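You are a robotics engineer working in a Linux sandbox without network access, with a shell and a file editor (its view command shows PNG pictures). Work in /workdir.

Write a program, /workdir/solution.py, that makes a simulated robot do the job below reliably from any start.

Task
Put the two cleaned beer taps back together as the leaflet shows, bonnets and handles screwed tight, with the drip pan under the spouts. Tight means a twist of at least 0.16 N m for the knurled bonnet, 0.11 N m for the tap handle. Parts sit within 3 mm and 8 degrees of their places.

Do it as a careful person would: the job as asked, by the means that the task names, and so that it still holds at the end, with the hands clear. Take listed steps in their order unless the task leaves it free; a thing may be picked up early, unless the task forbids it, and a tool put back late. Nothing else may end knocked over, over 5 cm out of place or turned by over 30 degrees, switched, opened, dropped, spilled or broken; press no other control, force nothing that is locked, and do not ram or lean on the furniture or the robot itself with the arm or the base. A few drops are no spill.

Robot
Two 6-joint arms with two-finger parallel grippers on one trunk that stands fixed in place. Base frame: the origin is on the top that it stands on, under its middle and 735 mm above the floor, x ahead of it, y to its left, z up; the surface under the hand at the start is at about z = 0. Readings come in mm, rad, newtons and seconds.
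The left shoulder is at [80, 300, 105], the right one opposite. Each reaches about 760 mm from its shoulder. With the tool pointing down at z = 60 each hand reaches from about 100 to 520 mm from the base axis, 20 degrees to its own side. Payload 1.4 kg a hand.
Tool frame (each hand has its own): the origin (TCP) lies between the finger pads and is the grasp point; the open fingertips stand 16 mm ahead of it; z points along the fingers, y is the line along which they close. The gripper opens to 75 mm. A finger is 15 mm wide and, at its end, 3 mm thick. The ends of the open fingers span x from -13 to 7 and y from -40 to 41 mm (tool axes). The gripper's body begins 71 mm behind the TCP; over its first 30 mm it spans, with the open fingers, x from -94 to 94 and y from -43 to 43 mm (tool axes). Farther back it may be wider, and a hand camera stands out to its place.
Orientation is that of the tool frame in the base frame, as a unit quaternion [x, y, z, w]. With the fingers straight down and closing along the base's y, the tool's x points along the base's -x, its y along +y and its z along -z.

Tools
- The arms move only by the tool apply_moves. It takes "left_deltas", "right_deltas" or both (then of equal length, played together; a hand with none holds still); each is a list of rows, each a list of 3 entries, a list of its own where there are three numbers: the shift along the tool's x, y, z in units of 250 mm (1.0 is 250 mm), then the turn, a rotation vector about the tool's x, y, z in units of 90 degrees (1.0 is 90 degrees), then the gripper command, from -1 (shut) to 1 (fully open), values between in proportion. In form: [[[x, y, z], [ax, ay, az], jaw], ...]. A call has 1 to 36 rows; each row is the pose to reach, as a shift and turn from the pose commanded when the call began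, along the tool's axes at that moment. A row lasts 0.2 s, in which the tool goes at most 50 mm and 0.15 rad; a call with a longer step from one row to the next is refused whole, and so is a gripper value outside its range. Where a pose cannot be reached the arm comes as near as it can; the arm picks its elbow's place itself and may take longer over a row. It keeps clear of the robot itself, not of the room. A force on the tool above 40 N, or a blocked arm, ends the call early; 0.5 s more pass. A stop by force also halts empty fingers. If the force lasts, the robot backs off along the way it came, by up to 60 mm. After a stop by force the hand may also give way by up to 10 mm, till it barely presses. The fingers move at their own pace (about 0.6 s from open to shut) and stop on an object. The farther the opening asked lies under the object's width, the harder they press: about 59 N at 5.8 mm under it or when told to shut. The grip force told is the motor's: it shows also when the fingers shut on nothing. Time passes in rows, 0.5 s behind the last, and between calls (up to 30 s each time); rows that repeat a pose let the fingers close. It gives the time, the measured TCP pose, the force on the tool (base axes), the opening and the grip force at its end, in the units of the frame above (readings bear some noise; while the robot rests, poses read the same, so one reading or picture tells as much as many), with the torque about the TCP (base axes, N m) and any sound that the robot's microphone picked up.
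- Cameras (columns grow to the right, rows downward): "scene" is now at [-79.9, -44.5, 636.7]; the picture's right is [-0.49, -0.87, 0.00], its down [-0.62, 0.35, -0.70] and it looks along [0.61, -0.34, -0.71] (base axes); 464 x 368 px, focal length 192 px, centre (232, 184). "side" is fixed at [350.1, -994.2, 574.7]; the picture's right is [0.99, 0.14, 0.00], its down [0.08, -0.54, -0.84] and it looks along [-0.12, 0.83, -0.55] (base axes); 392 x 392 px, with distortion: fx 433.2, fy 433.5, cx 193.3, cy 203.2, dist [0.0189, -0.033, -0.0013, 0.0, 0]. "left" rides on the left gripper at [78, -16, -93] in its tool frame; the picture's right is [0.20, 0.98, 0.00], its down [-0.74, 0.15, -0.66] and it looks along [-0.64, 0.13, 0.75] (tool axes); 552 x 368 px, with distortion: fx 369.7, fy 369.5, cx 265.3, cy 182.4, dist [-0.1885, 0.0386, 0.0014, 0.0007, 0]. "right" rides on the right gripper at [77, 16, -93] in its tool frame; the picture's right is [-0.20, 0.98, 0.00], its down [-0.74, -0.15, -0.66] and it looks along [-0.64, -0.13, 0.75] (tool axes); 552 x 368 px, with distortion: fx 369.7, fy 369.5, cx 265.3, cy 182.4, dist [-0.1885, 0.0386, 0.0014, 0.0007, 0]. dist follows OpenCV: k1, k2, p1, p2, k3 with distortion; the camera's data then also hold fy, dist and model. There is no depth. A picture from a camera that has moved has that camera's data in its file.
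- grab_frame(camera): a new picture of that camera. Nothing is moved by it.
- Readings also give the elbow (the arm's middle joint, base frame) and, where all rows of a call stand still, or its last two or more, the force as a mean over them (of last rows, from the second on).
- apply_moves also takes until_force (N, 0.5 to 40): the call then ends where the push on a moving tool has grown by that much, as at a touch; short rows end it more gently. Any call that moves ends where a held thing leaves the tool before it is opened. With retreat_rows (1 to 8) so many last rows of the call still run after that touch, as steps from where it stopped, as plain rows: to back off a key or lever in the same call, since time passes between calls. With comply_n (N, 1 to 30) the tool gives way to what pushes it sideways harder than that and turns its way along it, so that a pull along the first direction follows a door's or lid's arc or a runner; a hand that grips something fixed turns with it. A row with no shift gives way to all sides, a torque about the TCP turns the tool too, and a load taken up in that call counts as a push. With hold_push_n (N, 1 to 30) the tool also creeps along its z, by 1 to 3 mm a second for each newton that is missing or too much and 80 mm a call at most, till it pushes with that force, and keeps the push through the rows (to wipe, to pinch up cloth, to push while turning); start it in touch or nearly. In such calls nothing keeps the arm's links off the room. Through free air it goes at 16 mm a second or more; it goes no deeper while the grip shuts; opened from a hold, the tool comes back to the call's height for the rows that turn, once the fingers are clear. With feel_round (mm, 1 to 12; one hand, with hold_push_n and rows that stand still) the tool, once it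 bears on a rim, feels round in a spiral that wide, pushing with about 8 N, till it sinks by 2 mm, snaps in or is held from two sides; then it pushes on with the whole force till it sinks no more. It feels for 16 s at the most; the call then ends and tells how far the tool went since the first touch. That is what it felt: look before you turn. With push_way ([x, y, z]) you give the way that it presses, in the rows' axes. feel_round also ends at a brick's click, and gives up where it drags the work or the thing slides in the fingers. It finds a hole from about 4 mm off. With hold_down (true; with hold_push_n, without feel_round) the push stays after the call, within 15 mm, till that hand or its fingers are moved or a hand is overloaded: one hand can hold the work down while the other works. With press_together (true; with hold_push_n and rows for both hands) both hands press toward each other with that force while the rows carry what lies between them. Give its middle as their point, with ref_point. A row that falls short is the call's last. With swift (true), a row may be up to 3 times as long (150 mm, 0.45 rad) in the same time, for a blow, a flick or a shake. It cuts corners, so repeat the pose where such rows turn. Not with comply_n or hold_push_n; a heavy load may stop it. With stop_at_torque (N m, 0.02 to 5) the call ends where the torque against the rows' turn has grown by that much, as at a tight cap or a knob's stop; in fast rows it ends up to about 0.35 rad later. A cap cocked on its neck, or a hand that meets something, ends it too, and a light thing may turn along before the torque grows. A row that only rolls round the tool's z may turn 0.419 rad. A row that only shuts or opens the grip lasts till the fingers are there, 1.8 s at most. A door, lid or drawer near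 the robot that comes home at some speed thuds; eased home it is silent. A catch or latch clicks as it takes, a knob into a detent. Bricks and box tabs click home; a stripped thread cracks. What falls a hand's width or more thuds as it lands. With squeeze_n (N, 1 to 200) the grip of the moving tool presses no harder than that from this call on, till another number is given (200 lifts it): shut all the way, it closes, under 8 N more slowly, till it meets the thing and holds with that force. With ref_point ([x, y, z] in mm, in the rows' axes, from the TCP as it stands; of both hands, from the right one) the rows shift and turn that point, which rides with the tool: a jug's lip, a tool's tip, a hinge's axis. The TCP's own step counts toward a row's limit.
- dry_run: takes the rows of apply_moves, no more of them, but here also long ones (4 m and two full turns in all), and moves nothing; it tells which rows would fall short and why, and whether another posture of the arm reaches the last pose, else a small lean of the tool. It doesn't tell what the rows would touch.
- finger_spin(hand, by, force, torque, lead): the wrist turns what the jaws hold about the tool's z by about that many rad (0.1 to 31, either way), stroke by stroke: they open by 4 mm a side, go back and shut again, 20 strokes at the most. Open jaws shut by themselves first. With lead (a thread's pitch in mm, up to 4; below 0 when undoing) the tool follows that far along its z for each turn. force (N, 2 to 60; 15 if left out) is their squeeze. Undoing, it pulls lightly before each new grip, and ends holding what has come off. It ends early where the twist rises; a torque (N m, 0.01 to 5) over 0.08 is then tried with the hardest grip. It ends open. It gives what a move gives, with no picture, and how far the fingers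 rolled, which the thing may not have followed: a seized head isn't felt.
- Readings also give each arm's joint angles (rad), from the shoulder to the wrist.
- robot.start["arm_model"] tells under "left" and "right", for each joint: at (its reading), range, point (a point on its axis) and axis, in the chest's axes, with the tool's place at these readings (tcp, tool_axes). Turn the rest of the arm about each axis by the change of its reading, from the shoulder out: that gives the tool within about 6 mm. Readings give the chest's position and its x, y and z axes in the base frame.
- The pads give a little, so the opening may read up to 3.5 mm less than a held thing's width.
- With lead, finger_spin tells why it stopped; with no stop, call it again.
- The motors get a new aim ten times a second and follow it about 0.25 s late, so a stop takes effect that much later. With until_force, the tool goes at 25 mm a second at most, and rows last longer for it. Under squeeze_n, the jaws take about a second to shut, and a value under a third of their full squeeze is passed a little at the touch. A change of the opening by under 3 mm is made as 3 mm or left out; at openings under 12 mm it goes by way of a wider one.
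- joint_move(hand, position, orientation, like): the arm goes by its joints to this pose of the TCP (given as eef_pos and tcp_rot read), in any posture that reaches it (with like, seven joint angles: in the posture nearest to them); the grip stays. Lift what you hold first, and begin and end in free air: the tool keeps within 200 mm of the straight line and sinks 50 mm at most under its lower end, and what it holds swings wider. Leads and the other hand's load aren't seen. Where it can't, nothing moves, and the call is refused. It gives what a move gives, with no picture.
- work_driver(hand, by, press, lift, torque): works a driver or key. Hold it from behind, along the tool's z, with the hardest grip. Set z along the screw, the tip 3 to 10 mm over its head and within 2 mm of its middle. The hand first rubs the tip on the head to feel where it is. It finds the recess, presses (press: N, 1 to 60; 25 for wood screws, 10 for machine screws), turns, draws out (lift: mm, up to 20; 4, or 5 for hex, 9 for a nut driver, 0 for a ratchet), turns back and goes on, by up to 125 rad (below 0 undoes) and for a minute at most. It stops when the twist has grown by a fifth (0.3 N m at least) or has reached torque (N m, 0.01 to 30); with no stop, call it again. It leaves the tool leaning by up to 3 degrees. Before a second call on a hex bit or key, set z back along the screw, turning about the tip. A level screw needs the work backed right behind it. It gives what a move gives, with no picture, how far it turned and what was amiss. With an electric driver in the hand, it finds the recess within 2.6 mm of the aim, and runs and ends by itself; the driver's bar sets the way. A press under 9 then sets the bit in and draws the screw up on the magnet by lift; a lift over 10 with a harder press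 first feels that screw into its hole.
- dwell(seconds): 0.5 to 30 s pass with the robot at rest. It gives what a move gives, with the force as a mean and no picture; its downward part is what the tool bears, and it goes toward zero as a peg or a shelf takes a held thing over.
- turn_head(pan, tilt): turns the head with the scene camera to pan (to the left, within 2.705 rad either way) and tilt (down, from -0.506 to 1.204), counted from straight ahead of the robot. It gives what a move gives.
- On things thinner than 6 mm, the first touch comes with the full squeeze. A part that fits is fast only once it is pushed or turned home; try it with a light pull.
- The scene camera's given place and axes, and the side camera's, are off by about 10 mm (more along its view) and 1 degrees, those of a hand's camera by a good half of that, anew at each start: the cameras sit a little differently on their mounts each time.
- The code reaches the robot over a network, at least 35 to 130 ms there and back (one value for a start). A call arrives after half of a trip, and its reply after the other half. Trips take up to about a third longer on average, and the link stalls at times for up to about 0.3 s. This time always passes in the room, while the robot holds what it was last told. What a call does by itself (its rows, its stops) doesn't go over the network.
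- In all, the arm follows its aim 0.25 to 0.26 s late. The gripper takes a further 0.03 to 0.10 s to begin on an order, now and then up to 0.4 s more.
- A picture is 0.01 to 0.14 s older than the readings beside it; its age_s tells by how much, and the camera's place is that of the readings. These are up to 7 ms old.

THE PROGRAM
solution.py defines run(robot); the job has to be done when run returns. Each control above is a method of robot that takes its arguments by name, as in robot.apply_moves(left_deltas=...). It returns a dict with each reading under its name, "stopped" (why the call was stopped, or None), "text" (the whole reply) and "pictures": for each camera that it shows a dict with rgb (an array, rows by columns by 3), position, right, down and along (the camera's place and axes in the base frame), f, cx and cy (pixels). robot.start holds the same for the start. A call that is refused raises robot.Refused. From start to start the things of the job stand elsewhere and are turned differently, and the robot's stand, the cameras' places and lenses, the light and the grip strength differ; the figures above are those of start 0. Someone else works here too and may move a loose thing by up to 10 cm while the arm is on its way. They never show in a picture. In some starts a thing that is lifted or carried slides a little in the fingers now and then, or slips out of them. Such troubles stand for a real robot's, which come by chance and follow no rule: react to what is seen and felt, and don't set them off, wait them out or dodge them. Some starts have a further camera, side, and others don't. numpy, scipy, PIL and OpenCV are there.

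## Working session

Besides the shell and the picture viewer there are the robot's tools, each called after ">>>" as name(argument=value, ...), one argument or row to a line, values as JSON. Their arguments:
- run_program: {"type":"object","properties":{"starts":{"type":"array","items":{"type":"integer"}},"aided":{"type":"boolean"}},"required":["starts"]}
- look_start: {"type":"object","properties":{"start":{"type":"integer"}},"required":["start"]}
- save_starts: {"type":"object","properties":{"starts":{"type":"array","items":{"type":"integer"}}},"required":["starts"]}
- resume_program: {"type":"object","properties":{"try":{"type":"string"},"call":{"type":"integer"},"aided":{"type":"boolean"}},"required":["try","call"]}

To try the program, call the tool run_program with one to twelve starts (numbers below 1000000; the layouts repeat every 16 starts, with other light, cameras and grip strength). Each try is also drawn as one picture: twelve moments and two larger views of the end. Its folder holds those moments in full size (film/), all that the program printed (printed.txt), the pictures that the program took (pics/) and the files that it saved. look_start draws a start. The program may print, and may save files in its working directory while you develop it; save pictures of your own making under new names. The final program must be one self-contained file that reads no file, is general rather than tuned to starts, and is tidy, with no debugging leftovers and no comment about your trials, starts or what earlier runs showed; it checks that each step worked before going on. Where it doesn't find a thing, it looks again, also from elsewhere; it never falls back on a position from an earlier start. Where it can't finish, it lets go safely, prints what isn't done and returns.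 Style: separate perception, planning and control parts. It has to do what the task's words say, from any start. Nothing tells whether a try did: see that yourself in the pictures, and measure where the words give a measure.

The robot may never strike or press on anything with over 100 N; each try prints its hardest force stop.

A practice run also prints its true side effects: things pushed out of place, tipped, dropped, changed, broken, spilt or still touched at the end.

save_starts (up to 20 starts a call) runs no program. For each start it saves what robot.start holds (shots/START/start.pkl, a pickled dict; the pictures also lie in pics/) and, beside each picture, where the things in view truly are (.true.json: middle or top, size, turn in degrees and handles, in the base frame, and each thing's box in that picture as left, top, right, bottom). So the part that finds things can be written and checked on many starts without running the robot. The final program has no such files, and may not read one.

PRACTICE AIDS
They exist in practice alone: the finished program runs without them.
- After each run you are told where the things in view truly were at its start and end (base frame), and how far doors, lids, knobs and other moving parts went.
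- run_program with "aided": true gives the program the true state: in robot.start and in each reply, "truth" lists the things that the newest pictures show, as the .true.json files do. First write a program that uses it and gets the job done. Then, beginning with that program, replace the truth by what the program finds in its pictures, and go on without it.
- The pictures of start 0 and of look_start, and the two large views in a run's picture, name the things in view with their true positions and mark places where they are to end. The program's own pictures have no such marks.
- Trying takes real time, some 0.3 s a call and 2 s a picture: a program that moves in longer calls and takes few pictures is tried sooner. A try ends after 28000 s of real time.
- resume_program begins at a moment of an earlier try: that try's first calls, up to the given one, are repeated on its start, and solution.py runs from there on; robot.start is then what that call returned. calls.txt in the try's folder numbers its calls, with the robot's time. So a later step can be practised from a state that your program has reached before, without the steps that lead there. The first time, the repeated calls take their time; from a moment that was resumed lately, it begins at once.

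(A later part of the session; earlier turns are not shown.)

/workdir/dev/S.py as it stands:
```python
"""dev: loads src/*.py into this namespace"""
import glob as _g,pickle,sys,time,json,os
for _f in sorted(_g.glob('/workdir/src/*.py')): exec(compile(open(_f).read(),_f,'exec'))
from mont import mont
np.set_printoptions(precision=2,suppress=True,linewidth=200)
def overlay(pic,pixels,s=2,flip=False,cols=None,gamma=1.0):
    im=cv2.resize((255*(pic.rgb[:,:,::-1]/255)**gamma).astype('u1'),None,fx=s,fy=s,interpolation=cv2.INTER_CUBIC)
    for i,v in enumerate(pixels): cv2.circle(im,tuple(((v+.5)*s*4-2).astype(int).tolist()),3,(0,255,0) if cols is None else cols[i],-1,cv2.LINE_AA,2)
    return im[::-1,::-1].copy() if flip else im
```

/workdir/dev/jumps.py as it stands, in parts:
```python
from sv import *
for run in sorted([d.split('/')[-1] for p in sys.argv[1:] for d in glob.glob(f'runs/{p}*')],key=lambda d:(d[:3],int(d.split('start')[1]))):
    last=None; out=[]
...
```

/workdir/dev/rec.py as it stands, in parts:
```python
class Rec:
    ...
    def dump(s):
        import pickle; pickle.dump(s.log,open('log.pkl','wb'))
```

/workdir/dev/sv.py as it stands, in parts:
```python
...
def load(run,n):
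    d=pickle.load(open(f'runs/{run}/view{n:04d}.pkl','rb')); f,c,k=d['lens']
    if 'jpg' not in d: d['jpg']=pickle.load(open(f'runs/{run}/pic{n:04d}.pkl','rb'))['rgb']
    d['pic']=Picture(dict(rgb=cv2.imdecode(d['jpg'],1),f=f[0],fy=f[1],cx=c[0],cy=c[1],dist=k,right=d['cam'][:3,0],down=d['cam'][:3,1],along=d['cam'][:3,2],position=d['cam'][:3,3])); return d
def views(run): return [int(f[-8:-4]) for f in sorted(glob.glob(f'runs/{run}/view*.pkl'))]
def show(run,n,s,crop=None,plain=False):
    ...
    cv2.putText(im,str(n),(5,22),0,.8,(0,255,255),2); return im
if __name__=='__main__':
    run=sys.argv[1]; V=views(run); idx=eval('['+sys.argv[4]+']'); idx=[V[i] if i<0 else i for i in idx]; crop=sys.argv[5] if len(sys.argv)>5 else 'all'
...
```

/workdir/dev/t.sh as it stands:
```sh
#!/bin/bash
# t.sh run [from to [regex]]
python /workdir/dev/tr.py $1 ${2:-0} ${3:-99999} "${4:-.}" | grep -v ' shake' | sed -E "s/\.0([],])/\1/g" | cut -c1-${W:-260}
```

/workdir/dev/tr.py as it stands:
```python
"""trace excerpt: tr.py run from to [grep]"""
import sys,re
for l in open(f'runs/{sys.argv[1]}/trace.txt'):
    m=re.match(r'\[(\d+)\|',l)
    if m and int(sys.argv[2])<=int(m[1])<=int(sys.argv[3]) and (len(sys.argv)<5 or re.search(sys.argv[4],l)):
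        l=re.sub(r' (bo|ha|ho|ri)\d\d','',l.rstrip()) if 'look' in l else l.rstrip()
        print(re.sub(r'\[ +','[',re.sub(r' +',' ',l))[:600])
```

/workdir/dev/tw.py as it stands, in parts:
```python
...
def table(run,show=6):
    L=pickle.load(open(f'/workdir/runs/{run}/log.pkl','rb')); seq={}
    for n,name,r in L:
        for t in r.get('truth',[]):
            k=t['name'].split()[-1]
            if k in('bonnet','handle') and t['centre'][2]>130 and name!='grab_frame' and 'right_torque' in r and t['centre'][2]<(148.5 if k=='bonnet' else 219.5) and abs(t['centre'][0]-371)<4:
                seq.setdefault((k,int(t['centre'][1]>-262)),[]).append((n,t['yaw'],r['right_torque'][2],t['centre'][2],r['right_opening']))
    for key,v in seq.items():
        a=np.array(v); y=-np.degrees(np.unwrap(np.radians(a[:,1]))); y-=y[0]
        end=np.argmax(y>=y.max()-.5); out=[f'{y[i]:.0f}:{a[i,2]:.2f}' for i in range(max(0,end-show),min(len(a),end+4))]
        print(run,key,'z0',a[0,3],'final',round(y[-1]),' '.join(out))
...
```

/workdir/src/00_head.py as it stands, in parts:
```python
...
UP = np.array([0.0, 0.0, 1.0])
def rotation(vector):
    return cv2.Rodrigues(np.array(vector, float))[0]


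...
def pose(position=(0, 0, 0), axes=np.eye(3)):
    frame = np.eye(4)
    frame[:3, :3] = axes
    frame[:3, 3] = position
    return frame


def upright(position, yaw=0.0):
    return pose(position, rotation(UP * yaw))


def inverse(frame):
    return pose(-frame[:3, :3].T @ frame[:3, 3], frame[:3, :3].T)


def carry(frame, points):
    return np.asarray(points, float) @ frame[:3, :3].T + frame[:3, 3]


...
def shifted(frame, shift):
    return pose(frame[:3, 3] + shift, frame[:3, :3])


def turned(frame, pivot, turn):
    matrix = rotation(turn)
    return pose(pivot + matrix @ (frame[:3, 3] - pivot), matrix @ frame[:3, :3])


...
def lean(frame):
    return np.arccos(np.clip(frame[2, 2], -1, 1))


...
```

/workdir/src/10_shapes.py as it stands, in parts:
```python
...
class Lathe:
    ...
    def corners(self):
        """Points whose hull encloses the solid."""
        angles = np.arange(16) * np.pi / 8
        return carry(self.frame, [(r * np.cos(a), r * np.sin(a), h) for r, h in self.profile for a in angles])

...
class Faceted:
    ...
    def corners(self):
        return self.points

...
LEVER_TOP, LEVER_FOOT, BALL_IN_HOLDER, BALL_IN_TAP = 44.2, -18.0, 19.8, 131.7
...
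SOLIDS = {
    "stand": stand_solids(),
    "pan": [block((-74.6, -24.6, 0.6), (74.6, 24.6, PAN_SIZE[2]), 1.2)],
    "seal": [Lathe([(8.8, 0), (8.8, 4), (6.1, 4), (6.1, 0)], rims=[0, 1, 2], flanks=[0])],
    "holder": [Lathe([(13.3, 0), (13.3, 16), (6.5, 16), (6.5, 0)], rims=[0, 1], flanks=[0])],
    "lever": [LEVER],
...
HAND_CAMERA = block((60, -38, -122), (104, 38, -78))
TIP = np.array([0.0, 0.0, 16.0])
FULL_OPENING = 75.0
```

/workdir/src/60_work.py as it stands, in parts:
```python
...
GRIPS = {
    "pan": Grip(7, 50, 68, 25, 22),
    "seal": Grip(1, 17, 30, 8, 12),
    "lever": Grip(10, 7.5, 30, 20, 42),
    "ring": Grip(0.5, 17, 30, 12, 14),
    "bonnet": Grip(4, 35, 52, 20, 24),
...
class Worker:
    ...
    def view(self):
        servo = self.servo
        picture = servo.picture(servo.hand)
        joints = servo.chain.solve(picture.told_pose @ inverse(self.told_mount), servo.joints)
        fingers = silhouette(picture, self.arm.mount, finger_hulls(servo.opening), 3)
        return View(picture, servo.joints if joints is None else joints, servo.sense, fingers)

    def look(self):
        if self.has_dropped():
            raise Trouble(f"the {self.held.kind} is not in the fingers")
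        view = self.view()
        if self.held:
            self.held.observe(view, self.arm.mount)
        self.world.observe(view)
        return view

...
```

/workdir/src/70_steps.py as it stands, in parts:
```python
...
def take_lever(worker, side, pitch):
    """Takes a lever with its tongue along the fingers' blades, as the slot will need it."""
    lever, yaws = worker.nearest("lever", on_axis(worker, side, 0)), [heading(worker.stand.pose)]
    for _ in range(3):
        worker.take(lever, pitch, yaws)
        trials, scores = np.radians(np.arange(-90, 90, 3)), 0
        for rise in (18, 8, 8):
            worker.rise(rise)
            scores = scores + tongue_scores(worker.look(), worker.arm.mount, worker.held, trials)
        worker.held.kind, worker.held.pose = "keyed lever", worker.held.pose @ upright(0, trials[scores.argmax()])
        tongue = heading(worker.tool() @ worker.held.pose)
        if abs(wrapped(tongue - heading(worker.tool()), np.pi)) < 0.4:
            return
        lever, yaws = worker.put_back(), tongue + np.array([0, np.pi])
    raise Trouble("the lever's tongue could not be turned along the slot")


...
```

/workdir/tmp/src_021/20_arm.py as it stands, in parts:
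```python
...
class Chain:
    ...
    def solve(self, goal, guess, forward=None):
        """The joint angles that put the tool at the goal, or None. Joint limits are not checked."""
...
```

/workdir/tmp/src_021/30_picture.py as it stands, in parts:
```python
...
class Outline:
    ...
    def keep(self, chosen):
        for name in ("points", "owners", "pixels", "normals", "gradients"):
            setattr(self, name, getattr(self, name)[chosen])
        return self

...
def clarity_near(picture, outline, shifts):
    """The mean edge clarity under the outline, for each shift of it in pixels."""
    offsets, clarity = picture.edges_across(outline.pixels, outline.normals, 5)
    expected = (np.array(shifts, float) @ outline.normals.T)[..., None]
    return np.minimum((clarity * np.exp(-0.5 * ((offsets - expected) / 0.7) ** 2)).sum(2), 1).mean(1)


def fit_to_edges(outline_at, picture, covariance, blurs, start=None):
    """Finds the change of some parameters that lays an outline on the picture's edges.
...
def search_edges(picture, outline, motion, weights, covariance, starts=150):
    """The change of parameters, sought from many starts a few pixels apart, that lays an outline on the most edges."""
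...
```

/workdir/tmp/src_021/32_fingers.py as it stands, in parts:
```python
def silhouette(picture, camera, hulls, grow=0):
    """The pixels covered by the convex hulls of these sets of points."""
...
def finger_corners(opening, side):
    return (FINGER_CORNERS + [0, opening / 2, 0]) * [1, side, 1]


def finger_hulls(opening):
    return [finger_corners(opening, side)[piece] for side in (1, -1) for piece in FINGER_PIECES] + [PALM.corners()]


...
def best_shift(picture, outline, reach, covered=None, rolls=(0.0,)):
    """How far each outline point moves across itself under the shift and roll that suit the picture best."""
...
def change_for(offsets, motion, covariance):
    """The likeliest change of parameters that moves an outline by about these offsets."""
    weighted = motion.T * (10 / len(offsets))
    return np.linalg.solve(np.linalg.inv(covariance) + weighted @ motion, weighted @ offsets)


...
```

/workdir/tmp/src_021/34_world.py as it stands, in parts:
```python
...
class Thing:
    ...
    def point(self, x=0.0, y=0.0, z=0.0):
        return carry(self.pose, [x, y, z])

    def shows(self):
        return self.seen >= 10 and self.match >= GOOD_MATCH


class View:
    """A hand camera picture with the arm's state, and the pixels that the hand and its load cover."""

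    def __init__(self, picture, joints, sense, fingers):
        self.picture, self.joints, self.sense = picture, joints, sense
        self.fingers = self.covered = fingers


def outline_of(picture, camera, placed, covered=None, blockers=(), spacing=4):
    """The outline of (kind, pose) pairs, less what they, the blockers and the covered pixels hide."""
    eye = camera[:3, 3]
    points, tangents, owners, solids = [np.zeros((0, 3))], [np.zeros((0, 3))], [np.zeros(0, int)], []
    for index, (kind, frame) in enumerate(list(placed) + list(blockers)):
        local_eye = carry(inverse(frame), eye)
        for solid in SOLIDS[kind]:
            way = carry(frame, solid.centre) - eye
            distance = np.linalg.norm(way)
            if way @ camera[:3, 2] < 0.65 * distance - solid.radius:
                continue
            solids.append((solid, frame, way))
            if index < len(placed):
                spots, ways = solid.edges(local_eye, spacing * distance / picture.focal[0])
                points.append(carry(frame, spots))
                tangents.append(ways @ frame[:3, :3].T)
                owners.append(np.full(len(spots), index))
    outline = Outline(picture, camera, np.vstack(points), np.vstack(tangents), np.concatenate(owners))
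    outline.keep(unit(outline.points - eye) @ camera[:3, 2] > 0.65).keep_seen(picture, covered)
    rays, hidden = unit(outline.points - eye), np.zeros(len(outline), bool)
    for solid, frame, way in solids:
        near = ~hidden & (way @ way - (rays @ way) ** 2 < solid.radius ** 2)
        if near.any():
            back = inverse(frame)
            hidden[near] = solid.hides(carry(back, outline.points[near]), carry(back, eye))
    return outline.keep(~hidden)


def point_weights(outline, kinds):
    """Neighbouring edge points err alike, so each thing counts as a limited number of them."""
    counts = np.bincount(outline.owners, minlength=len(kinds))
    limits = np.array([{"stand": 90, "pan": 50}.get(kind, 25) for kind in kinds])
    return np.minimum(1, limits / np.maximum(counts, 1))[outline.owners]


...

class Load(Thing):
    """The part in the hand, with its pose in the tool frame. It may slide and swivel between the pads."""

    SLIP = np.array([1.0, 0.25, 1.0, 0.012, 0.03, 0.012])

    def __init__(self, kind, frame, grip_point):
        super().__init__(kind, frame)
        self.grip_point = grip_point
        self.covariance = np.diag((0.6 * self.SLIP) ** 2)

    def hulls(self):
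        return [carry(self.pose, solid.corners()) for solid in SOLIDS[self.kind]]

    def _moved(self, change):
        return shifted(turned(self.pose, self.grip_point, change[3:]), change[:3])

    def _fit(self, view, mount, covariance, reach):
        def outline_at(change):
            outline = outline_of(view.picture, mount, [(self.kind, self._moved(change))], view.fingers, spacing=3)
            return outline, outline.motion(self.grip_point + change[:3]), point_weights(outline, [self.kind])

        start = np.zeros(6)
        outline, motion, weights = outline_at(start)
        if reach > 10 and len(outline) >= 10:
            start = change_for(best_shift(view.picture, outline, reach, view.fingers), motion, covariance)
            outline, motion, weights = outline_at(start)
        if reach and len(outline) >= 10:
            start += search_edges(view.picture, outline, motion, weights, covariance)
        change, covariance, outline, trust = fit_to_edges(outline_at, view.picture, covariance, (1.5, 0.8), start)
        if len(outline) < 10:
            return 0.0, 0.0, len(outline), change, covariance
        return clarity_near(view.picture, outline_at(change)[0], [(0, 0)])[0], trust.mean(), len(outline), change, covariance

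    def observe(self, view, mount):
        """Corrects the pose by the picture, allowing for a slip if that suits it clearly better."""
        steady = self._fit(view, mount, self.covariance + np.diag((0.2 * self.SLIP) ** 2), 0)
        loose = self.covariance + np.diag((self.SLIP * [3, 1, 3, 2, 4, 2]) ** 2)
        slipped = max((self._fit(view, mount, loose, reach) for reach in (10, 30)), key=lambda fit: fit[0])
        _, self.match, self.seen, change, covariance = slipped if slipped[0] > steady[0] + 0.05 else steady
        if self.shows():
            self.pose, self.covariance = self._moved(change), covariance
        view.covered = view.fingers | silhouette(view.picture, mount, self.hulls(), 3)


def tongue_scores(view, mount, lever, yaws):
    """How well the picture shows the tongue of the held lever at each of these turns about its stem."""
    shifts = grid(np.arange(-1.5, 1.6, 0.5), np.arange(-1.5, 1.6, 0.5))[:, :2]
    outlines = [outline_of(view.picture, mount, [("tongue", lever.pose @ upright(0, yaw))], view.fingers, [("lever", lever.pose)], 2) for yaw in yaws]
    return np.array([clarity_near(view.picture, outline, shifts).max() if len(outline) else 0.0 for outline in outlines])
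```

View /workdir/tmp/m.png

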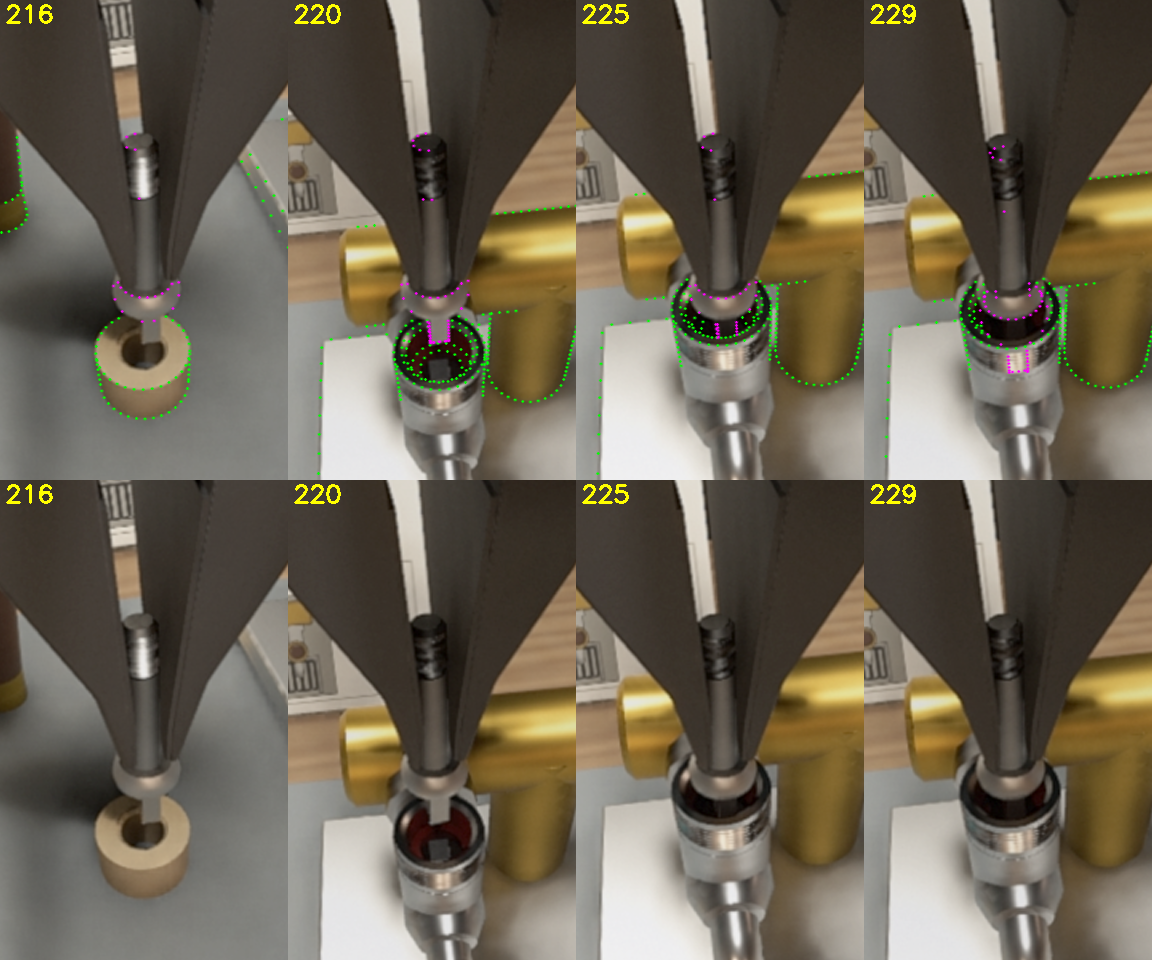

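```bash
cd /workdir && export PYTHONPATH=$PYTHONPATH:dev && cat > dev/seqs.py <<'EOF'
"""held sequences from saved views"""
from sv import *
def sequences(prefixes=('023','024')):
    out=[]
    for run in sorted([d.split('/')[-1] for p in prefixes for d in glob.glob(f'runs/{p}*')],key=lambda d:(d[:3],int(d.split('start')[1]))):
        cur=[]
        for n in views(run):
            h=pickle.load(open(f'runs/{run}/view{n:04d}.pkl','rb'))['held']
            if h: cur.append((n,h))
            elif cur: out.append((run,cur)); cur=[]
    return out
def view_of(run,n):
    d=load(run,n); v=View(d['pic'],d['joints'],d['sense'],silhouette(d['pic'],d['mount'],finger_hulls(d['opening']),3)); v.opening=d['opening']
    tool=d['cam']@inverse(d['mount']); return v,d['mount'],[(k,inverse(tool)@p) for k,p in d['things']],tool
if __name__=='__main__':
    S=sequences(); pickle.dump(S,open('tmp/seqs.pkl','wb'))
    import collections
    print(collections.Counter(c[0][1][0] for r,c in S),sum(len(c) for r,c in S))
    # true in-hand position along each sequence
    for run,c in S:
        L={n:r for n,name,r in pickle.load(open(f'runs/{run}/log.pkl','rb')) if n in dict(c)}
        k=c[0][1][0]; P=[]
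        for n,h in c:
            d=pickle.load(open(f'runs/{run}/view{n:04d}.pkl','rb')); tool=d['cam']@inverse(d['mount'])
            ts=[t for t in L[n].get('truth',[]) if t['name'].split()[-1]==k]
            if ts:
                t=min(ts,key=lambda t:np.linalg.norm(np.array(t['centre'])-tool[:3,3])); P.append((n,carry(inverse(tool),np.array(t['centre'])-[0,0,9]),t['tilt'],np.degrees(lean(tool@h[1]))))
        if run.endswith('start14') or run=='024_start3': print(run,k,' '.join(f'{n}:{p.round(0).astype(int).tolist()}{t}/{l:.0f}'.replace(' ','') for n,p,t,l in P)[:330])
EOF
python dev/seqs.py
```

```text
Counter({'lever': 43, 'seal': 32, 'ring': 24, 'bonnet': 21, 'pan': 19, 'handle': 13}) 1070
024_start3 pan 46:[-9,-1,15]0/0 48:[-9,-1,16]1/1 51:[3,-8,18]23/23 55:[3,-8,19]25/24 57:[3,-8,19]24/24
024_start3 seal 87:[-9,3,16]0/0 89:[-9,3,16]1/0 91:[-9,-1,16]0/1 93:[-9,-2,16]1/0 97:[-9,-2,16]0/0
024_start3 seal 113:[-6,-9,15]0/0 115:[-6,-8,15]0/0 117:[-9,-6,16]0/1 119:[-9,-4,15]0/0 122:[-9,-5,16]0/0 127:[-9,-5,16]0/0 129:[-9,-4,16]0/0
024_start3 lever 145:[-9,-2,15]0/0 147:[-8,-2,14]1/0 149:[-8,-2,15]1/1 151:[-9,-2,14]1/1 155:[-8,-2,15]2/2 157:[-8,-2,15]1/2
024_start3 lever 169:[1,-9,13]0/0 171:[1,-9,13]1/1 173:[1,-9,13]1/1 175:[1,-9,13]1/1 177:[-9,-3,15]1/2 179:[-9,-2,15]1/0 184:[-9,-3,15]0/1 189:[-10,-2,15]0/0 193:[-9,-3,15]0/1
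024_start3 lever 210:[-9,-3,15]0/0 212:[-10,-3,15]0/0 214:[-9,-3,15]0/0 216:[-9,-4,15]1/1 218:[-9,-4,16]1/2 220:[-9,-4,16]3/0 225:[-9,-4,16]1/0 229:[-9,-4,16]1/8 235:[-9,-3,15]1/4 241:[-9,-3,16]1/4 255:[-9,-4,15]7/2 261:[-9,-4,14]6/8 263:[-9,-4,15]8/6 270:[-8,-4,16]15/1 273:[-9,-4,16]15/1 279:[-8,-4,16]15/9 285:[-8,-4,16]17/7 288:[-8,-4,16]17/7 
024_start14 pan 47:[13,-5,14]0/1 49:[12,-4,15]1/1
024_start14 pan 66:[13,-4,14]0/1 68:[12,-5,14]1/1 71:[3,9,10]23/23 76:[4,10,9]25/25 78:[4,10,10]24/24
024_start14 seal 109:[9,-10,14]1/0 111:[9,-10,14]1/0 113:[11,-5,13]2/2 115:[11,-6,13]1/1 119:[11,-6,13]1/0 122:[11,-6,13]0/0
024_start14 seal 137:[10,3,13]0/0 139:[11,3,13]1/1 141:[12,-2,15]2/6 143:[11,-3,16]0/2 147:[11,-3,16]3/1
```

```bash
cd /workdir && export PYTHONPATH=$PYTHONPATH:dev && cat > dev/slid.py <<'EOF'
"""true in-hand drift along each held sequence"""
from seqs import *
CZ={'pan':9,'seal':2,'ring':3,'bonnet':10,'handle':43.5,'lever':13.1}
def fit(a,b):
    a,b=np.array(a),np.array(b); A,B=a-a.mean(0),b-b.mean(0); t=np.arctan2((A[:,0]*B[:,1]-A[:,1]*B[:,0]).sum(),(A[:,:2]*B[:,:2]).sum()); R=rotation(UP*t); return pose(np.r_[(b.mean(0)-R@a.mean(0))[:2],-9],R)
for run,c in sequences(sys.argv[1:]):
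    LL=pickle.load(open(f'runs/{run}/log.pkl','rb')); L={n:r for n,name,r in LL if n in dict(c)}
    tr={}
    for n,name,r in LL[:36]:
        for t in r.get('truth',[]): tr[(t['name'].split()[-1],tuple(t['centre']))]=1
    k=c[0][1][0]; P=[]; d0=pickle.load(open(f'runs/{run}/view{[v for v in views(run) if v<38][-1]:04d}.pkl','rb'))
    pairs=[(min([np.array(p) for kk,p in tr if kk==kind],key=lambda p:np.linalg.norm(p-f[:3,3])),f[:3,3]) for kind,f in d0['things'] if kind in('seal','ring','bonnet','handle') and any(kk==kind for kk,p in tr)]
    X=fit(*zip(*pairs))
    for n,h in c:
        d=pickle.load(open(f'runs/{run}/view{n:04d}.pkl','rb')); tool=d['cam']@inverse(d['mount'])
        ts=[t for t in L[n].get('truth',[]) if t['name'].split()[-1]==k]
        if ts:
            t=min(ts,key=lambda t:np.linalg.norm(np.array(t['centre'])-tool[:3,3])); P.append((n,carry(inverse(tool)@X,np.array(t['centre'])),t['tilt']-np.degrees(lean(tool@c[0][1][1]))))
    if len(P)>1:
        D=np.array([p[1] for p in P]); D-=D[0]; T=np.array([p[2] for p in P])
        if np.abs(D).max()>2.4 or np.abs(T).max()>3.5: print(run,k,' '.join(f'{n}:{p.round(0).astype(int).tolist()}{t:.0f}'.replace(' ','') for (n,_,t),p in zip(P,D))[:260])
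EOF
python dev/slid.py 023 024
```

```text
023_start3 pan 46:[0,0,0]-1 48:[-1,0,1]-1 51:[2,-2,-2]1 54:[1,-1,-2]-0 56:[1,-1,-2]0
023_start4 pan 43:[0,0,0]-1 45:[0,0,1]1 48:[0,-3,0]1 53:[1,-2,0]1 55:[0,-1,-1]0
023_start6 bonnet 453:[0,0,0]-0 455:[0,0,1]0 457:[0,-1,5]2 459:[1,-1,5]0 464:[1,-2,6]0 469:[1,-2,5]0 471:[1,-1,6]-3
024_start4 seal 133:[0,0,0]-0 135:[0,0,0]-0 137:[2,-3,-2]-1 139:[-1,-1,0]1 142:[-1,-1,1]-0 148:[0,-1,1]-0 152:[-1,-1,1]-0
024_start4 ring 275:[0,0,0]-1 277:[0,1,-1]1 279:[3,2,-2]-1 281:[0,0,1]1 285:[0,1,0]-0 289:[1,0,0]-1 292:[0,1,0]1
024_start4 ring 307:[0,0,0]-0 309:[1,0,-1]1 311:[2,-3,-3]-1 313:[-1,-2,1]1 316:[0,-1,1]-0 321:[0,-1,0]-0 324:[0,-1,0]-0
024_start7 lever 201:[0,0,0]-3 203:[0,-1,1]-3 205:[0,0,0]-3 207:[0,-1,0]-4 209:[0,-1,-1]-2 211:[0,-2,0]-1 215:[2,-1,0]-2 220:[1,-1,0]-2 226:[2,-1,0]-2 228:[2,-2,0]-2
024_start8 seal 89:[0,0,0]-0 91:[1,0,0]-0 93:[2,0,-1]-1 95:[0,0,0]-1 100:[0,0,0]-1 106:[1,0,0]-0
024_start8 ring 250:[0,0,0]-0 252:[1,-1,0]-0 254:[2,1,-1]-0 256:[1,0,0]0 260:[1,0,0]0 266:[1,0,0]0 269:[1,0,-1]-0
024_start13 seal 85:[0,0,0]-1 87:[0,0,0]-0 89:[2,1,-1]-2 91:[1,-1,0]0 96:[1,-1,-1]-1
024_start13 ring 266:[0,0,0]-0 268:[1,1,0]-0 270:[3,0,-1]-0 272:[1,0,0]0 276:[1,0,0]-0 279:[1,0,0]-0
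024_start14 seal 137:[0,0,0]-0 139:[1,0,0]1 141:[0,-1,2]-1 143:[0,-1,3]-0 147:[0,-1,3]0
024_start15 lever 181:[0,0,0]-0 183:[0,0,0]0 185:[0,1,0]0 187:[0,0,0]-0 189:[1,-3,0]-0 191:[1,-2,0]-0 196:[1,-2,0]-0 202:[1,-2,0]-0 204:[1,-2,0]0
024_start15 lever 223:[0,0,0]-0 225:[1,0,3]-0 227:[0,0,2]-0 229:[0,0,3]0 231:[0,0,4]-0 233:[0,1,3]-0 238:[0,0,4]0 240:[0,0,3]0
024_start15 bonnet 346:[0,0,0]-0 348:[4,0,8]-0 350:[3,-1,7]1 352:[3,-1,8]1 356:[3,-1,8]0 358:[4,-1,8]0 364:[3,0,7]1 369:[3,-1,7]-0 371:[3,-1,8]-2
024_start17 bonnet 369:[0,0,0]-0 371:[1,0,-1]0 373:[0,-2,0]0 375:[0,-1,0]-0 380:[0,-1,4]1 383:[0,-1,5]1 389:[0,-1,5]1 391:[1,-1,5]-2
024_start18 pan 45:[0,0,0]-1 47:[-1,0,0]1 50:[-2,-1,6]-1 53:[-1,0,6]-0 55:[-1,0,6]-1
024_start18 ring 246:[0,0,0]-0 248:[0,0,-1]1 250:[3,1,1]-1 252:[1,1,2]1 256:[0,0,2]-1 259:[0,0,2]1
```

```bash
cd /workdir && export PYTHONPATH=$PYTHONPATH:dev && cp -r src tmp/src_024 && python - <<'EOF'
import re
p='src/34_world.py'; s=open(p).read()
a=s.index('class Load(Thing):'); b=s.index('def tongue_scores')
s=s[:a]+'''class Load(Thing):
    """The part in the hand, with its pose in the tool frame. It may slide or swivel between the pads."""

    PLAY = np.array([0.6, 0.15, 0.6, 0.007, 0.018, 0.007])
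    SLIDE = np.array([2.0, 0.2, 4.0, 0.01, 0.02, 0.01])
    SWIVEL = np.array([0.7, 0.2, 0.7, 0.02, 0.12, 0.02])

    def __init__(self, kind, frame, grip_point):
        super().__init__(kind, frame)
        self.grip_point = grip_point
        self.covariance = np.diag(self.PLAY ** 2)

    def hulls(self):
        return [carry(self.pose, solid.corners()) for solid in SOLIDS[self.kind]]

    def _moved(self, change):
        return shifted(turned(self.pose, self.grip_point, change[3:]), change[:3])

    def _fit(self, view, mount, blockers, spread, reach):
        """The score of the best fit within this spread, the match, the number of edge points, the change and its covariance."""
        def outline_at(change):
            outline = outline_of(view.picture, mount, [(self.kind, self._moved(change))], None, blockers, 3)
            columns, rows = outline.pixels.astype(int).T
            outline.keep(~view.fingers[rows, columns] | (outline.points[:, 0] > FINGER_FRONT))
            return outline, outline.motion(self.grip_point + change[:3]), point_weights(outline, [self.kind])

        start, covariance = np.zeros(6), self.covariance + np.diag(spread ** 2)
        outline, motion, weights = outline_at(start)
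        if reach > 10 and len(outline) >= 10:
            start = change_for(best_shift(view.picture, outline, reach), motion, covariance)
            outline, motion, weights = outline_at(start)
        if reach and len(outline) >= 10:
            start += search_edges(view.picture, outline, motion, weights, covariance)
        change, covariance, outline, trust = fit_to_edges(outline_at, view.picture, covariance, (1.5, 0.8), start)
        if len(outline) < 10:
            return 0.0, 0.0, len(outline), change, covariance
        return clarity_near(view.picture, outline_at(change)[0], [(0, 0)])[0], trust.mean(), len(outline), change, covariance

    def observe(self, view, mount, blockers):
        """Corrects the pose by the picture, allowing for a slip if that suits it clearly better."""
        steady = self._fit(view, mount, blockers, 0.25 * self.PLAY, 0)
        fits = [self._fit(view, mount, blockers, spread, reach) for spread, reach in ((self.SLIDE, 10), (self.SLIDE, 30), (self.SWIVEL, 10))]
        slipped = max(fits, key=lambda fit: fit[0])
        self.fits = [steady] + fits
        _, self.match, self.seen, change, covariance = slipped if slipped[0] > 1.2 * steady[0] + 0.03 else steady
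        if self.shows():
            self.pose, self.covariance = self._moved(change), covariance
        view.covered = view.fingers | silhouette(view.picture, mount, self.hulls(), 3)


'''+s[b:]
open(p,'w').write(s)
p='src/10_shapes.py'; s=open(p).read()
s=s.replace("TIP = np.array([0.0, 0.0, 16.0])\n","TIP = np.array([0.0, 0.0, 16.0])\nFINGER_FRONT = 7.5\n")
open(p,'w').write(s)
EOF
cat > dev/bench.py <<'EOF'
"""re-track saved held sequences: bench.py kind [verbose run]"""
from seqs import *
from multiprocessing import Pool
SPOT={'lever':LEVER_FOOT}
def start(c):
    k,f=c[0][1]; gp=carry(f,UP*(GRIPS[k].height+4)); return Load(k,f.copy(),gp*[1,0,1])
def track(a):
    run,c=a; h=start(c); out=[]; k=h.kind
    for n,(kind,old) in c:
        v,mount,bl,tool=view_of(run,n)
        if kind!=h.kind:
            x=(inverse(h.pose)@old)[:3,0]; h.kind,h.pose=kind,h.pose@upright(0,np.arctan2(x[1],x[0]))
        b=h.point(z=SPOT.get(k,0)); h.observe(v,mount,bl)
        out.append((n,h.point(z=SPOT.get(k,0)),h.pose[:3,2].copy(),[(f[0],f[1],f[2],f[3]) for f in h.fits],h.match,carry(old,UP*SPOT.get(k,0)),np.degrees(lean(tool@h.pose))))
    return run,k,out
if __name__=='__main__':
    S=[s for s in pickle.load(open('tmp/seqs.pkl','rb')) if s[1][0][1][0] in sys.argv[1].split(',')]
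    with Pool(2) as p: R=p.map(track,S)
    pickle.dump(R,open('tmp/bench.pkl','wb'))
    for run,k,out in R:
        s=[]
        for a,b in zip(out,out[1:]):
            d=b[1]-a[1]
            if np.linalg.norm(d)>1.0 or b[4]<.55: s.append(f'{b[0]}:{d.round(1).tolist()} {np.degrees(np.linalg.norm(b[2]-a[2])):.0f}° '.replace(', ',',')+'/'.join(f'{f[0]*100:.0f}' for f in b[3])+f' m{b[4]:.2f} n{b[3][0][2]}')
        if s: print(run,k,' | '.join(s)[:300])
EOF
time OMP_NUM_THREADS=1 python dev/bench.py lever
```

```text
023_start0 lever 260:[-2.1,-0.1,-0.1] 4° 33/49/50/51 m0.75 n91
024_start3 lever 255:[-0.5,-0.1,-2.0] 1° 28/44/44/43 m0.73 n75
024_start7 lever 185:[-5.0,-0.3,-16.6] 1° 34/36/64/39 m0.80 n65
024_start15 lever 225:[0.3,0.1,2.6] 0° 22/70/69/69 m0.82 n23
real	0m21.977s
user	0m33.924s
sys	0m3.370s
```

```bash
cd /workdir && export PYTHONPATH=$PYTHONPATH:dev && W=200 dev/t.sh 024_start7 170 190 'look|TROUBLE|let go|grip|dip' | cut -c1-200 | sed -E 's/corr \[[^]]*\]//' ; OMP_NUM_THREADS=1 python dev/bench.py pan,seal,ring,bonnet,handle
```

```text
[170|317] look [347.5 -416.7 87.4]  st72 le78
[172|323] look [351. -418.1 44.8]  st77 le77
[174|329] grip (0, 20) 6.8 44.8
[175|329] look [353.1 -416.9 44.8]  st76 held [2.2 0. 25.5] [-12.8 0. -55.8] 0.79 18
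[177|330] look [351.8 -416.1 59.8]  st77 held [2.1 0. 25.5] [-12.6 0.1 -55.9] 0.74 18
[179|332] look [350.1 -416.1 64.7]  st75 held [1.9 -0. 25.6] [-12. 0.2 -56. ] 0.75 18
[181|333] look [348.8 -415.2 70.7]  st73 held [1.8 -0. 25.7] [-11.7 0.2 -56.1] 0.76 18
[184|341] dip 2.7963402214500164 at [-22.2 -161.7 19.7] F [-3.8 0.9 0.2]
[185|341] look [354.6 -416.9 63.3]  st75 held [1.7 0. 25.9] [-11.6 0. -56.1] 0.58 65
[186|347] dip 18.548434356174344 at [-25.7 -159.7 19. ] F [-4.5 1.8 0.5]
[187|348] grip (30,) 29.6 0.1
[187|348] let go []
[190|356] look [354. -437.6 128.8]  st80 le74
023_start6 bonnet 457:[0.8,-0.0,4.7] 2° 12/66/66/29 m0.79 n154
024_start4 pan 58:[-5.2,-0.4,1.0] 2° 32/67/69/65 m0.81 n126
024_start13 handle 420:[1.7,-0.4,-0.4] 2° 52/67/67/68 m0.80 n116
024_start14 seal 141:[0.1,0.0,2.6] 0° 16/51/51/48 m0.70 n77
024_start15 bonnet 348:[3.6,0.0,7.5] 1° 13/22/54/22 m0.74 n134
024_start17 bonnet 380:[1.0,-0.0,4.4] 1° 10/68/68/44 m0.80 n130
024_start18 pan 50:[1.0,-0.2,5.0] 1° 35/70/70/61 m0.80 n139
024_start18 ring 250:[1.2,-0.0,0.9] 1° 16/54/54/56 m0.76 n66
```

```bash
cd /workdir && export PYTHONPATH=$PYTHONPATH:dev && python - <<'EOF'
from sv import *
ims=[show('024_start7',181,1.3,'tall'),show('024_start7',185,1.3,'tall'),show('024_start7',185,1.3,'tall',True),show('024_start13',420,1.3,'tall'),show('024_start13',420,1.3,'tall',True)]
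b=[show('024_start4',56,1.06,None),show('024_start4',58,1.06,None)]
top=np.hstack(ims); bot=np.hstack(b); w=max(top.shape[1],bot.shape[1])
cv2.imwrite('tmp/m.png',np.vstack([np.pad(x,((0,0),(0,w-x.shape[1]),(0,0))) for x in (top,bot)]))
EOF
W=220 dev/t.sh 024_start4 45 62 'look|TROUBLE|let go|grip|dip' | sed -E 's/corr \[[^]]*\]//'
```

```text
[46|62] grip (0, 25) 49.8 21.4
[47|62] look [356.1 -568. 21.8]  held [5.5 0.5 20.3] [2.9 0.1 -57.2] 0.81 121
[49|65] look [355.6 -568.2 43.5]  held [6.4 0.9 18.9] [2.1 0.5 -57.3] 0.83 88
[52|75] look [255.8 -251. 54.5]  st64 held [6.2 0.9 18.7] [1.9 0.3 -57.3] 0.81 88
[56|85] look [292.6 -249. 44.9]  st69 held [6.1 1. 18.7] [2. 0.2 -57.3] 0.79 87
[58|90] look [309.5 -247.5 44.4]  st74 held [6. 1.1 17.6] [4.9 -0.3 -57.1] 0.81 115
[61|98] grip (68,) 67.2 0.0
[61|98] let go [('pan', [308, -253, 36], 91, 3, [23, 49])]
```

View /workdir/tmp/m.png

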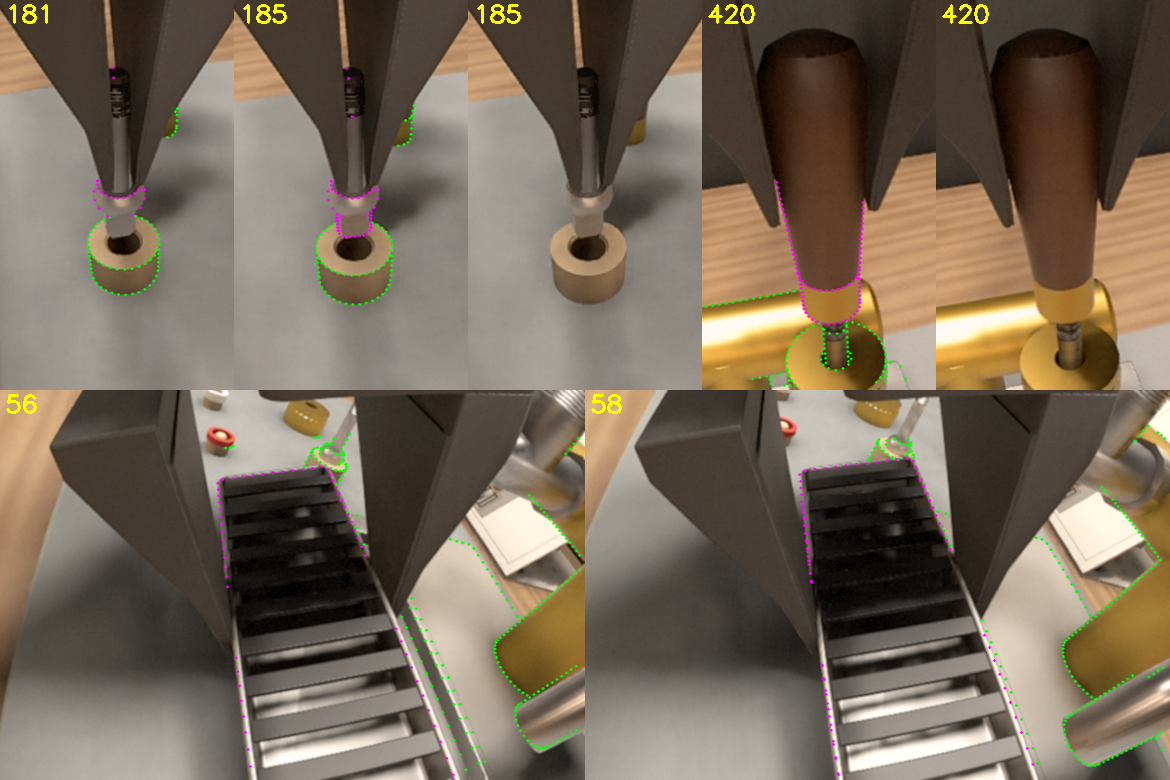

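```bash
cd /workdir && export PYTHONPATH=$PYTHONPATH:dev && cp tmp/bench.pkl tmp/bench_other.pkl && python - <<'EOF'
p='src/34_world.py'; s=open(p).read()
a=s.index('class View:'); b=s.index('def outline_of')
s=s[:a]+'''class View:
    """A hand camera picture with the arm's state, and the pixels that the hand and its load cover."""

    def __init__(self, picture, joints, sense, mount, opening):
        self.picture, self.joints, self.sense, self.mount, self.opening = picture, joints, sense, mount, opening
        self.by_side = {side: silhouette(picture, mount, finger_hulls(opening, [side]), 3) for side in (1, -1)}
        self.fingers = self.covered = self.by_side[1] | self.by_side[-1]

    def behind_fingers(self, outline):
        """Which points of an outline in the tool frame the fingers may hide; one hides nothing on the camera's side of its pad."""
        columns, rows = outline.pixels.astype(int).T
        return np.any([mask[rows, columns] & (np.maximum(side * outline.points[:, 1], side * self.mount[1, 3]) > self.opening / 2 - 1)
                       for side, mask in self.by_side.items()], axis=0)


'''+s[b:]
s=s.replace('''    def _fit(self, view, mount, blockers, spread, reach):''','''    def _fit(self, view, blockers, spread, reach):''')
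s=s.replace('''            outline = outline_of(view.picture, mount, [(self.kind, self._moved(change))], None, blockers, 3)
            columns, rows = outline.pixels.astype(int).T
            outline.keep(~view.fingers[rows, columns] | (outline.points[:, 0] > FINGER_FRONT))
''','''            outline = outline_of(view.picture, view.mount, [(self.kind, self._moved(change))], None, blockers, 3)
            outline.keep(~view.behind_fingers(outline))
''')
s=s.replace('''        change, covariance, outline, trust = fit_to_edges(outline_at, view.picture, covariance, (1.5, 0.8), start)
        if len(outline) < 10:
            return 0.0, 0.0, len(outline), change, covariance
        return clarity_near(view.picture, outline_at(change)[0], [(0, 0)])[0], trust.mean(), len(outline), change, covariance
''','''        change, left, _, trust = fit_to_edges(outline_at, view.picture, covariance, (1.5, 0.8), start)
        outline = outline_at(change)[0]
        if min(len(outline), len(trust)) < 10:
            return 0.0, 0.0, 0, change, left
        score = clarity_near(view.picture, outline, [(0, 0)])[0] - 0.012 * change @ np.linalg.solve(covariance, change)
        return score, trust.mean(), len(trust), change, left
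''')
s=s.replace('def observe(self, view, mount, blockers):','def observe(self, view, blockers):').replace('self._fit(view, mount, blockers,','self._fit(view, blockers,')
s=s.replace('silhouette(view.picture, mount, self.hulls(), 3)','silhouette(view.picture, view.mount, self.hulls(), 3)')
s=s.replace('def tongue_scores(view, mount, lever, yaws):','def tongue_scores(view, lever, yaws):').replace('outline_of(view.picture, mount, [("tongue"','outline_of(view.picture, view.mount, [("tongue"')
open(p,'w').write(s)
p='src/10_shapes.py'; s=open(p).read(); s=s.replace("FINGER_FRONT = 7.5\n",""); open(p,'w').write(s)
p='src/32_fingers.py'; s=open(p).read()
s=s.replace('''def finger_hulls(opening):
    return [finger_corners(opening, side)[piece] for side in (1, -1) for''','''def finger_hulls(opening, sides=(1, -1)):
    return [finger_corners(opening, side)[piece] for side in sides for''')
open(p,'w').write(s)
p='src/60_work.py'; s=open(p).read()
s=s.replace('''        fingers = silhouette(picture, self.arm.mount, finger_hulls(servo.opening), 3)
        return View(picture, servo.joints if joints is None else joints, servo.sense, fingers)''','''        return View(picture, servo.joints if joints is None else joints, servo.sense, self.arm.mount, servo.opening)''')
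s=s.replace('''            self.held.observe(view, self.arm.mount)''','''            back = inverse(self.tool())
            self.held.observe(view, [(thing.kind, back @ thing.pose) for thing in self.world.things])''')
open(p,'w').write(s)
p='src/70_steps.py'; s=open(p).read()
s=s.replace('tongue_scores(worker.look(), worker.arm.mount, worker.held, trials)','tongue_scores(worker.look(), worker.held, trials)')
open(p,'w').write(s)
p='dev/seqs.py'; s=open(p).read()
s=s.replace("v=View(d['pic'],d['joints'],d['sense'],silhouette(d['pic'],d['mount'],finger_hulls(d['opening']),3)); v.opening=d['opening']","v=View(d['pic'],d['joints'],d['sense'],d['mount'],d['opening'])")
open(p,'w').write(s)
p='dev/bench.py'; s=open(p).read()
s=s.replace("h.observe(v,mount,bl)","h.observe(v,bl)")
s+='''    E=[]
    for run,k,out in R:
        if k!='lever': continue
        L={n:r for n,name,r in pickle.load(open(f'runs/{run}/log.pkl','rb'))}
        for o in out:
            ts=[t for t in L[o[0]].get('truth',[]) if t['name'].endswith('lever') and t['centre'][2]>60]
            if ts: E.append(o[6]-max(ts,key=lambda t:t['centre'][2])['tilt'])
    if E: print('lever lean error',np.percentile(np.abs(E),[50,80,95,100]),'match',np.percentile([o[4] for r in R for o in r[2]],[0,2,10,50]))
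'''
open(p,'w').write(s)
EOF
OMP_NUM_THREADS=1 python dev/bench.py lever; OMP_NUM_THREADS=1 python dev/bench.py pan,seal,ring,bonnet,handle
```

```text
023_start0 lever 260:[-2.1,-0.1,-0.0] 4° 34/44/44/52 m0.75 n96
024_start3 lever 255:[-0.5,-0.1,-2.1] 1° 12/43/43/37 m0.72 n84
024_start15 lever 225:[0.3,0.1,2.8] 0° 25/67/67/54 m0.80 n30
lever lean error [0.64 1.27 1.8  2.49] match [0.58 0.64 0.68 0.76]
023_start2 pan 52:[2.0,-0.3,-0.0] 0° 51/65/64/63 m0.78 n152
023_start2 handle 545:[-0.9,0.3,0.2] 1° 52/65/65/65 m0.81 n129
023_start3 pan 51:[3.1,-0.1,-0.3] 1° 52/66/66/59 m0.78 n107
023_start6 bonnet 457:[0.8,-0.0,4.6] 2° 13/60/60/22 m0.78 n163
024_start4 pan 58:[0.6,-0.5,1.7] 2° 26/55/50/53 m0.78 n142
024_start13 handle 420:[1.8,-0.4,-0.4] 2° 34/66/66/68 m0.80 n122
024_start14 seal 141:[0.1,0.0,2.5] 0° 14/50/51/42 m0.69 n80
024_start15 bonnet 348:[3.6,-0.0,7.4] 1° 13/18/46/9 m0.74 n141
024_start17 bonnet 380:[1.0,-0.0,4.4] 1° 9/65/65/24 m0.79 n137
024_start18 pan 50:[1.3,-0.2,4.9] 1° 31/65/65/42 m0.79 n151
024_start18 ring 250:[0.5,-0.1,1.9] 0° 13/53/54/50 m0.76 n69
```

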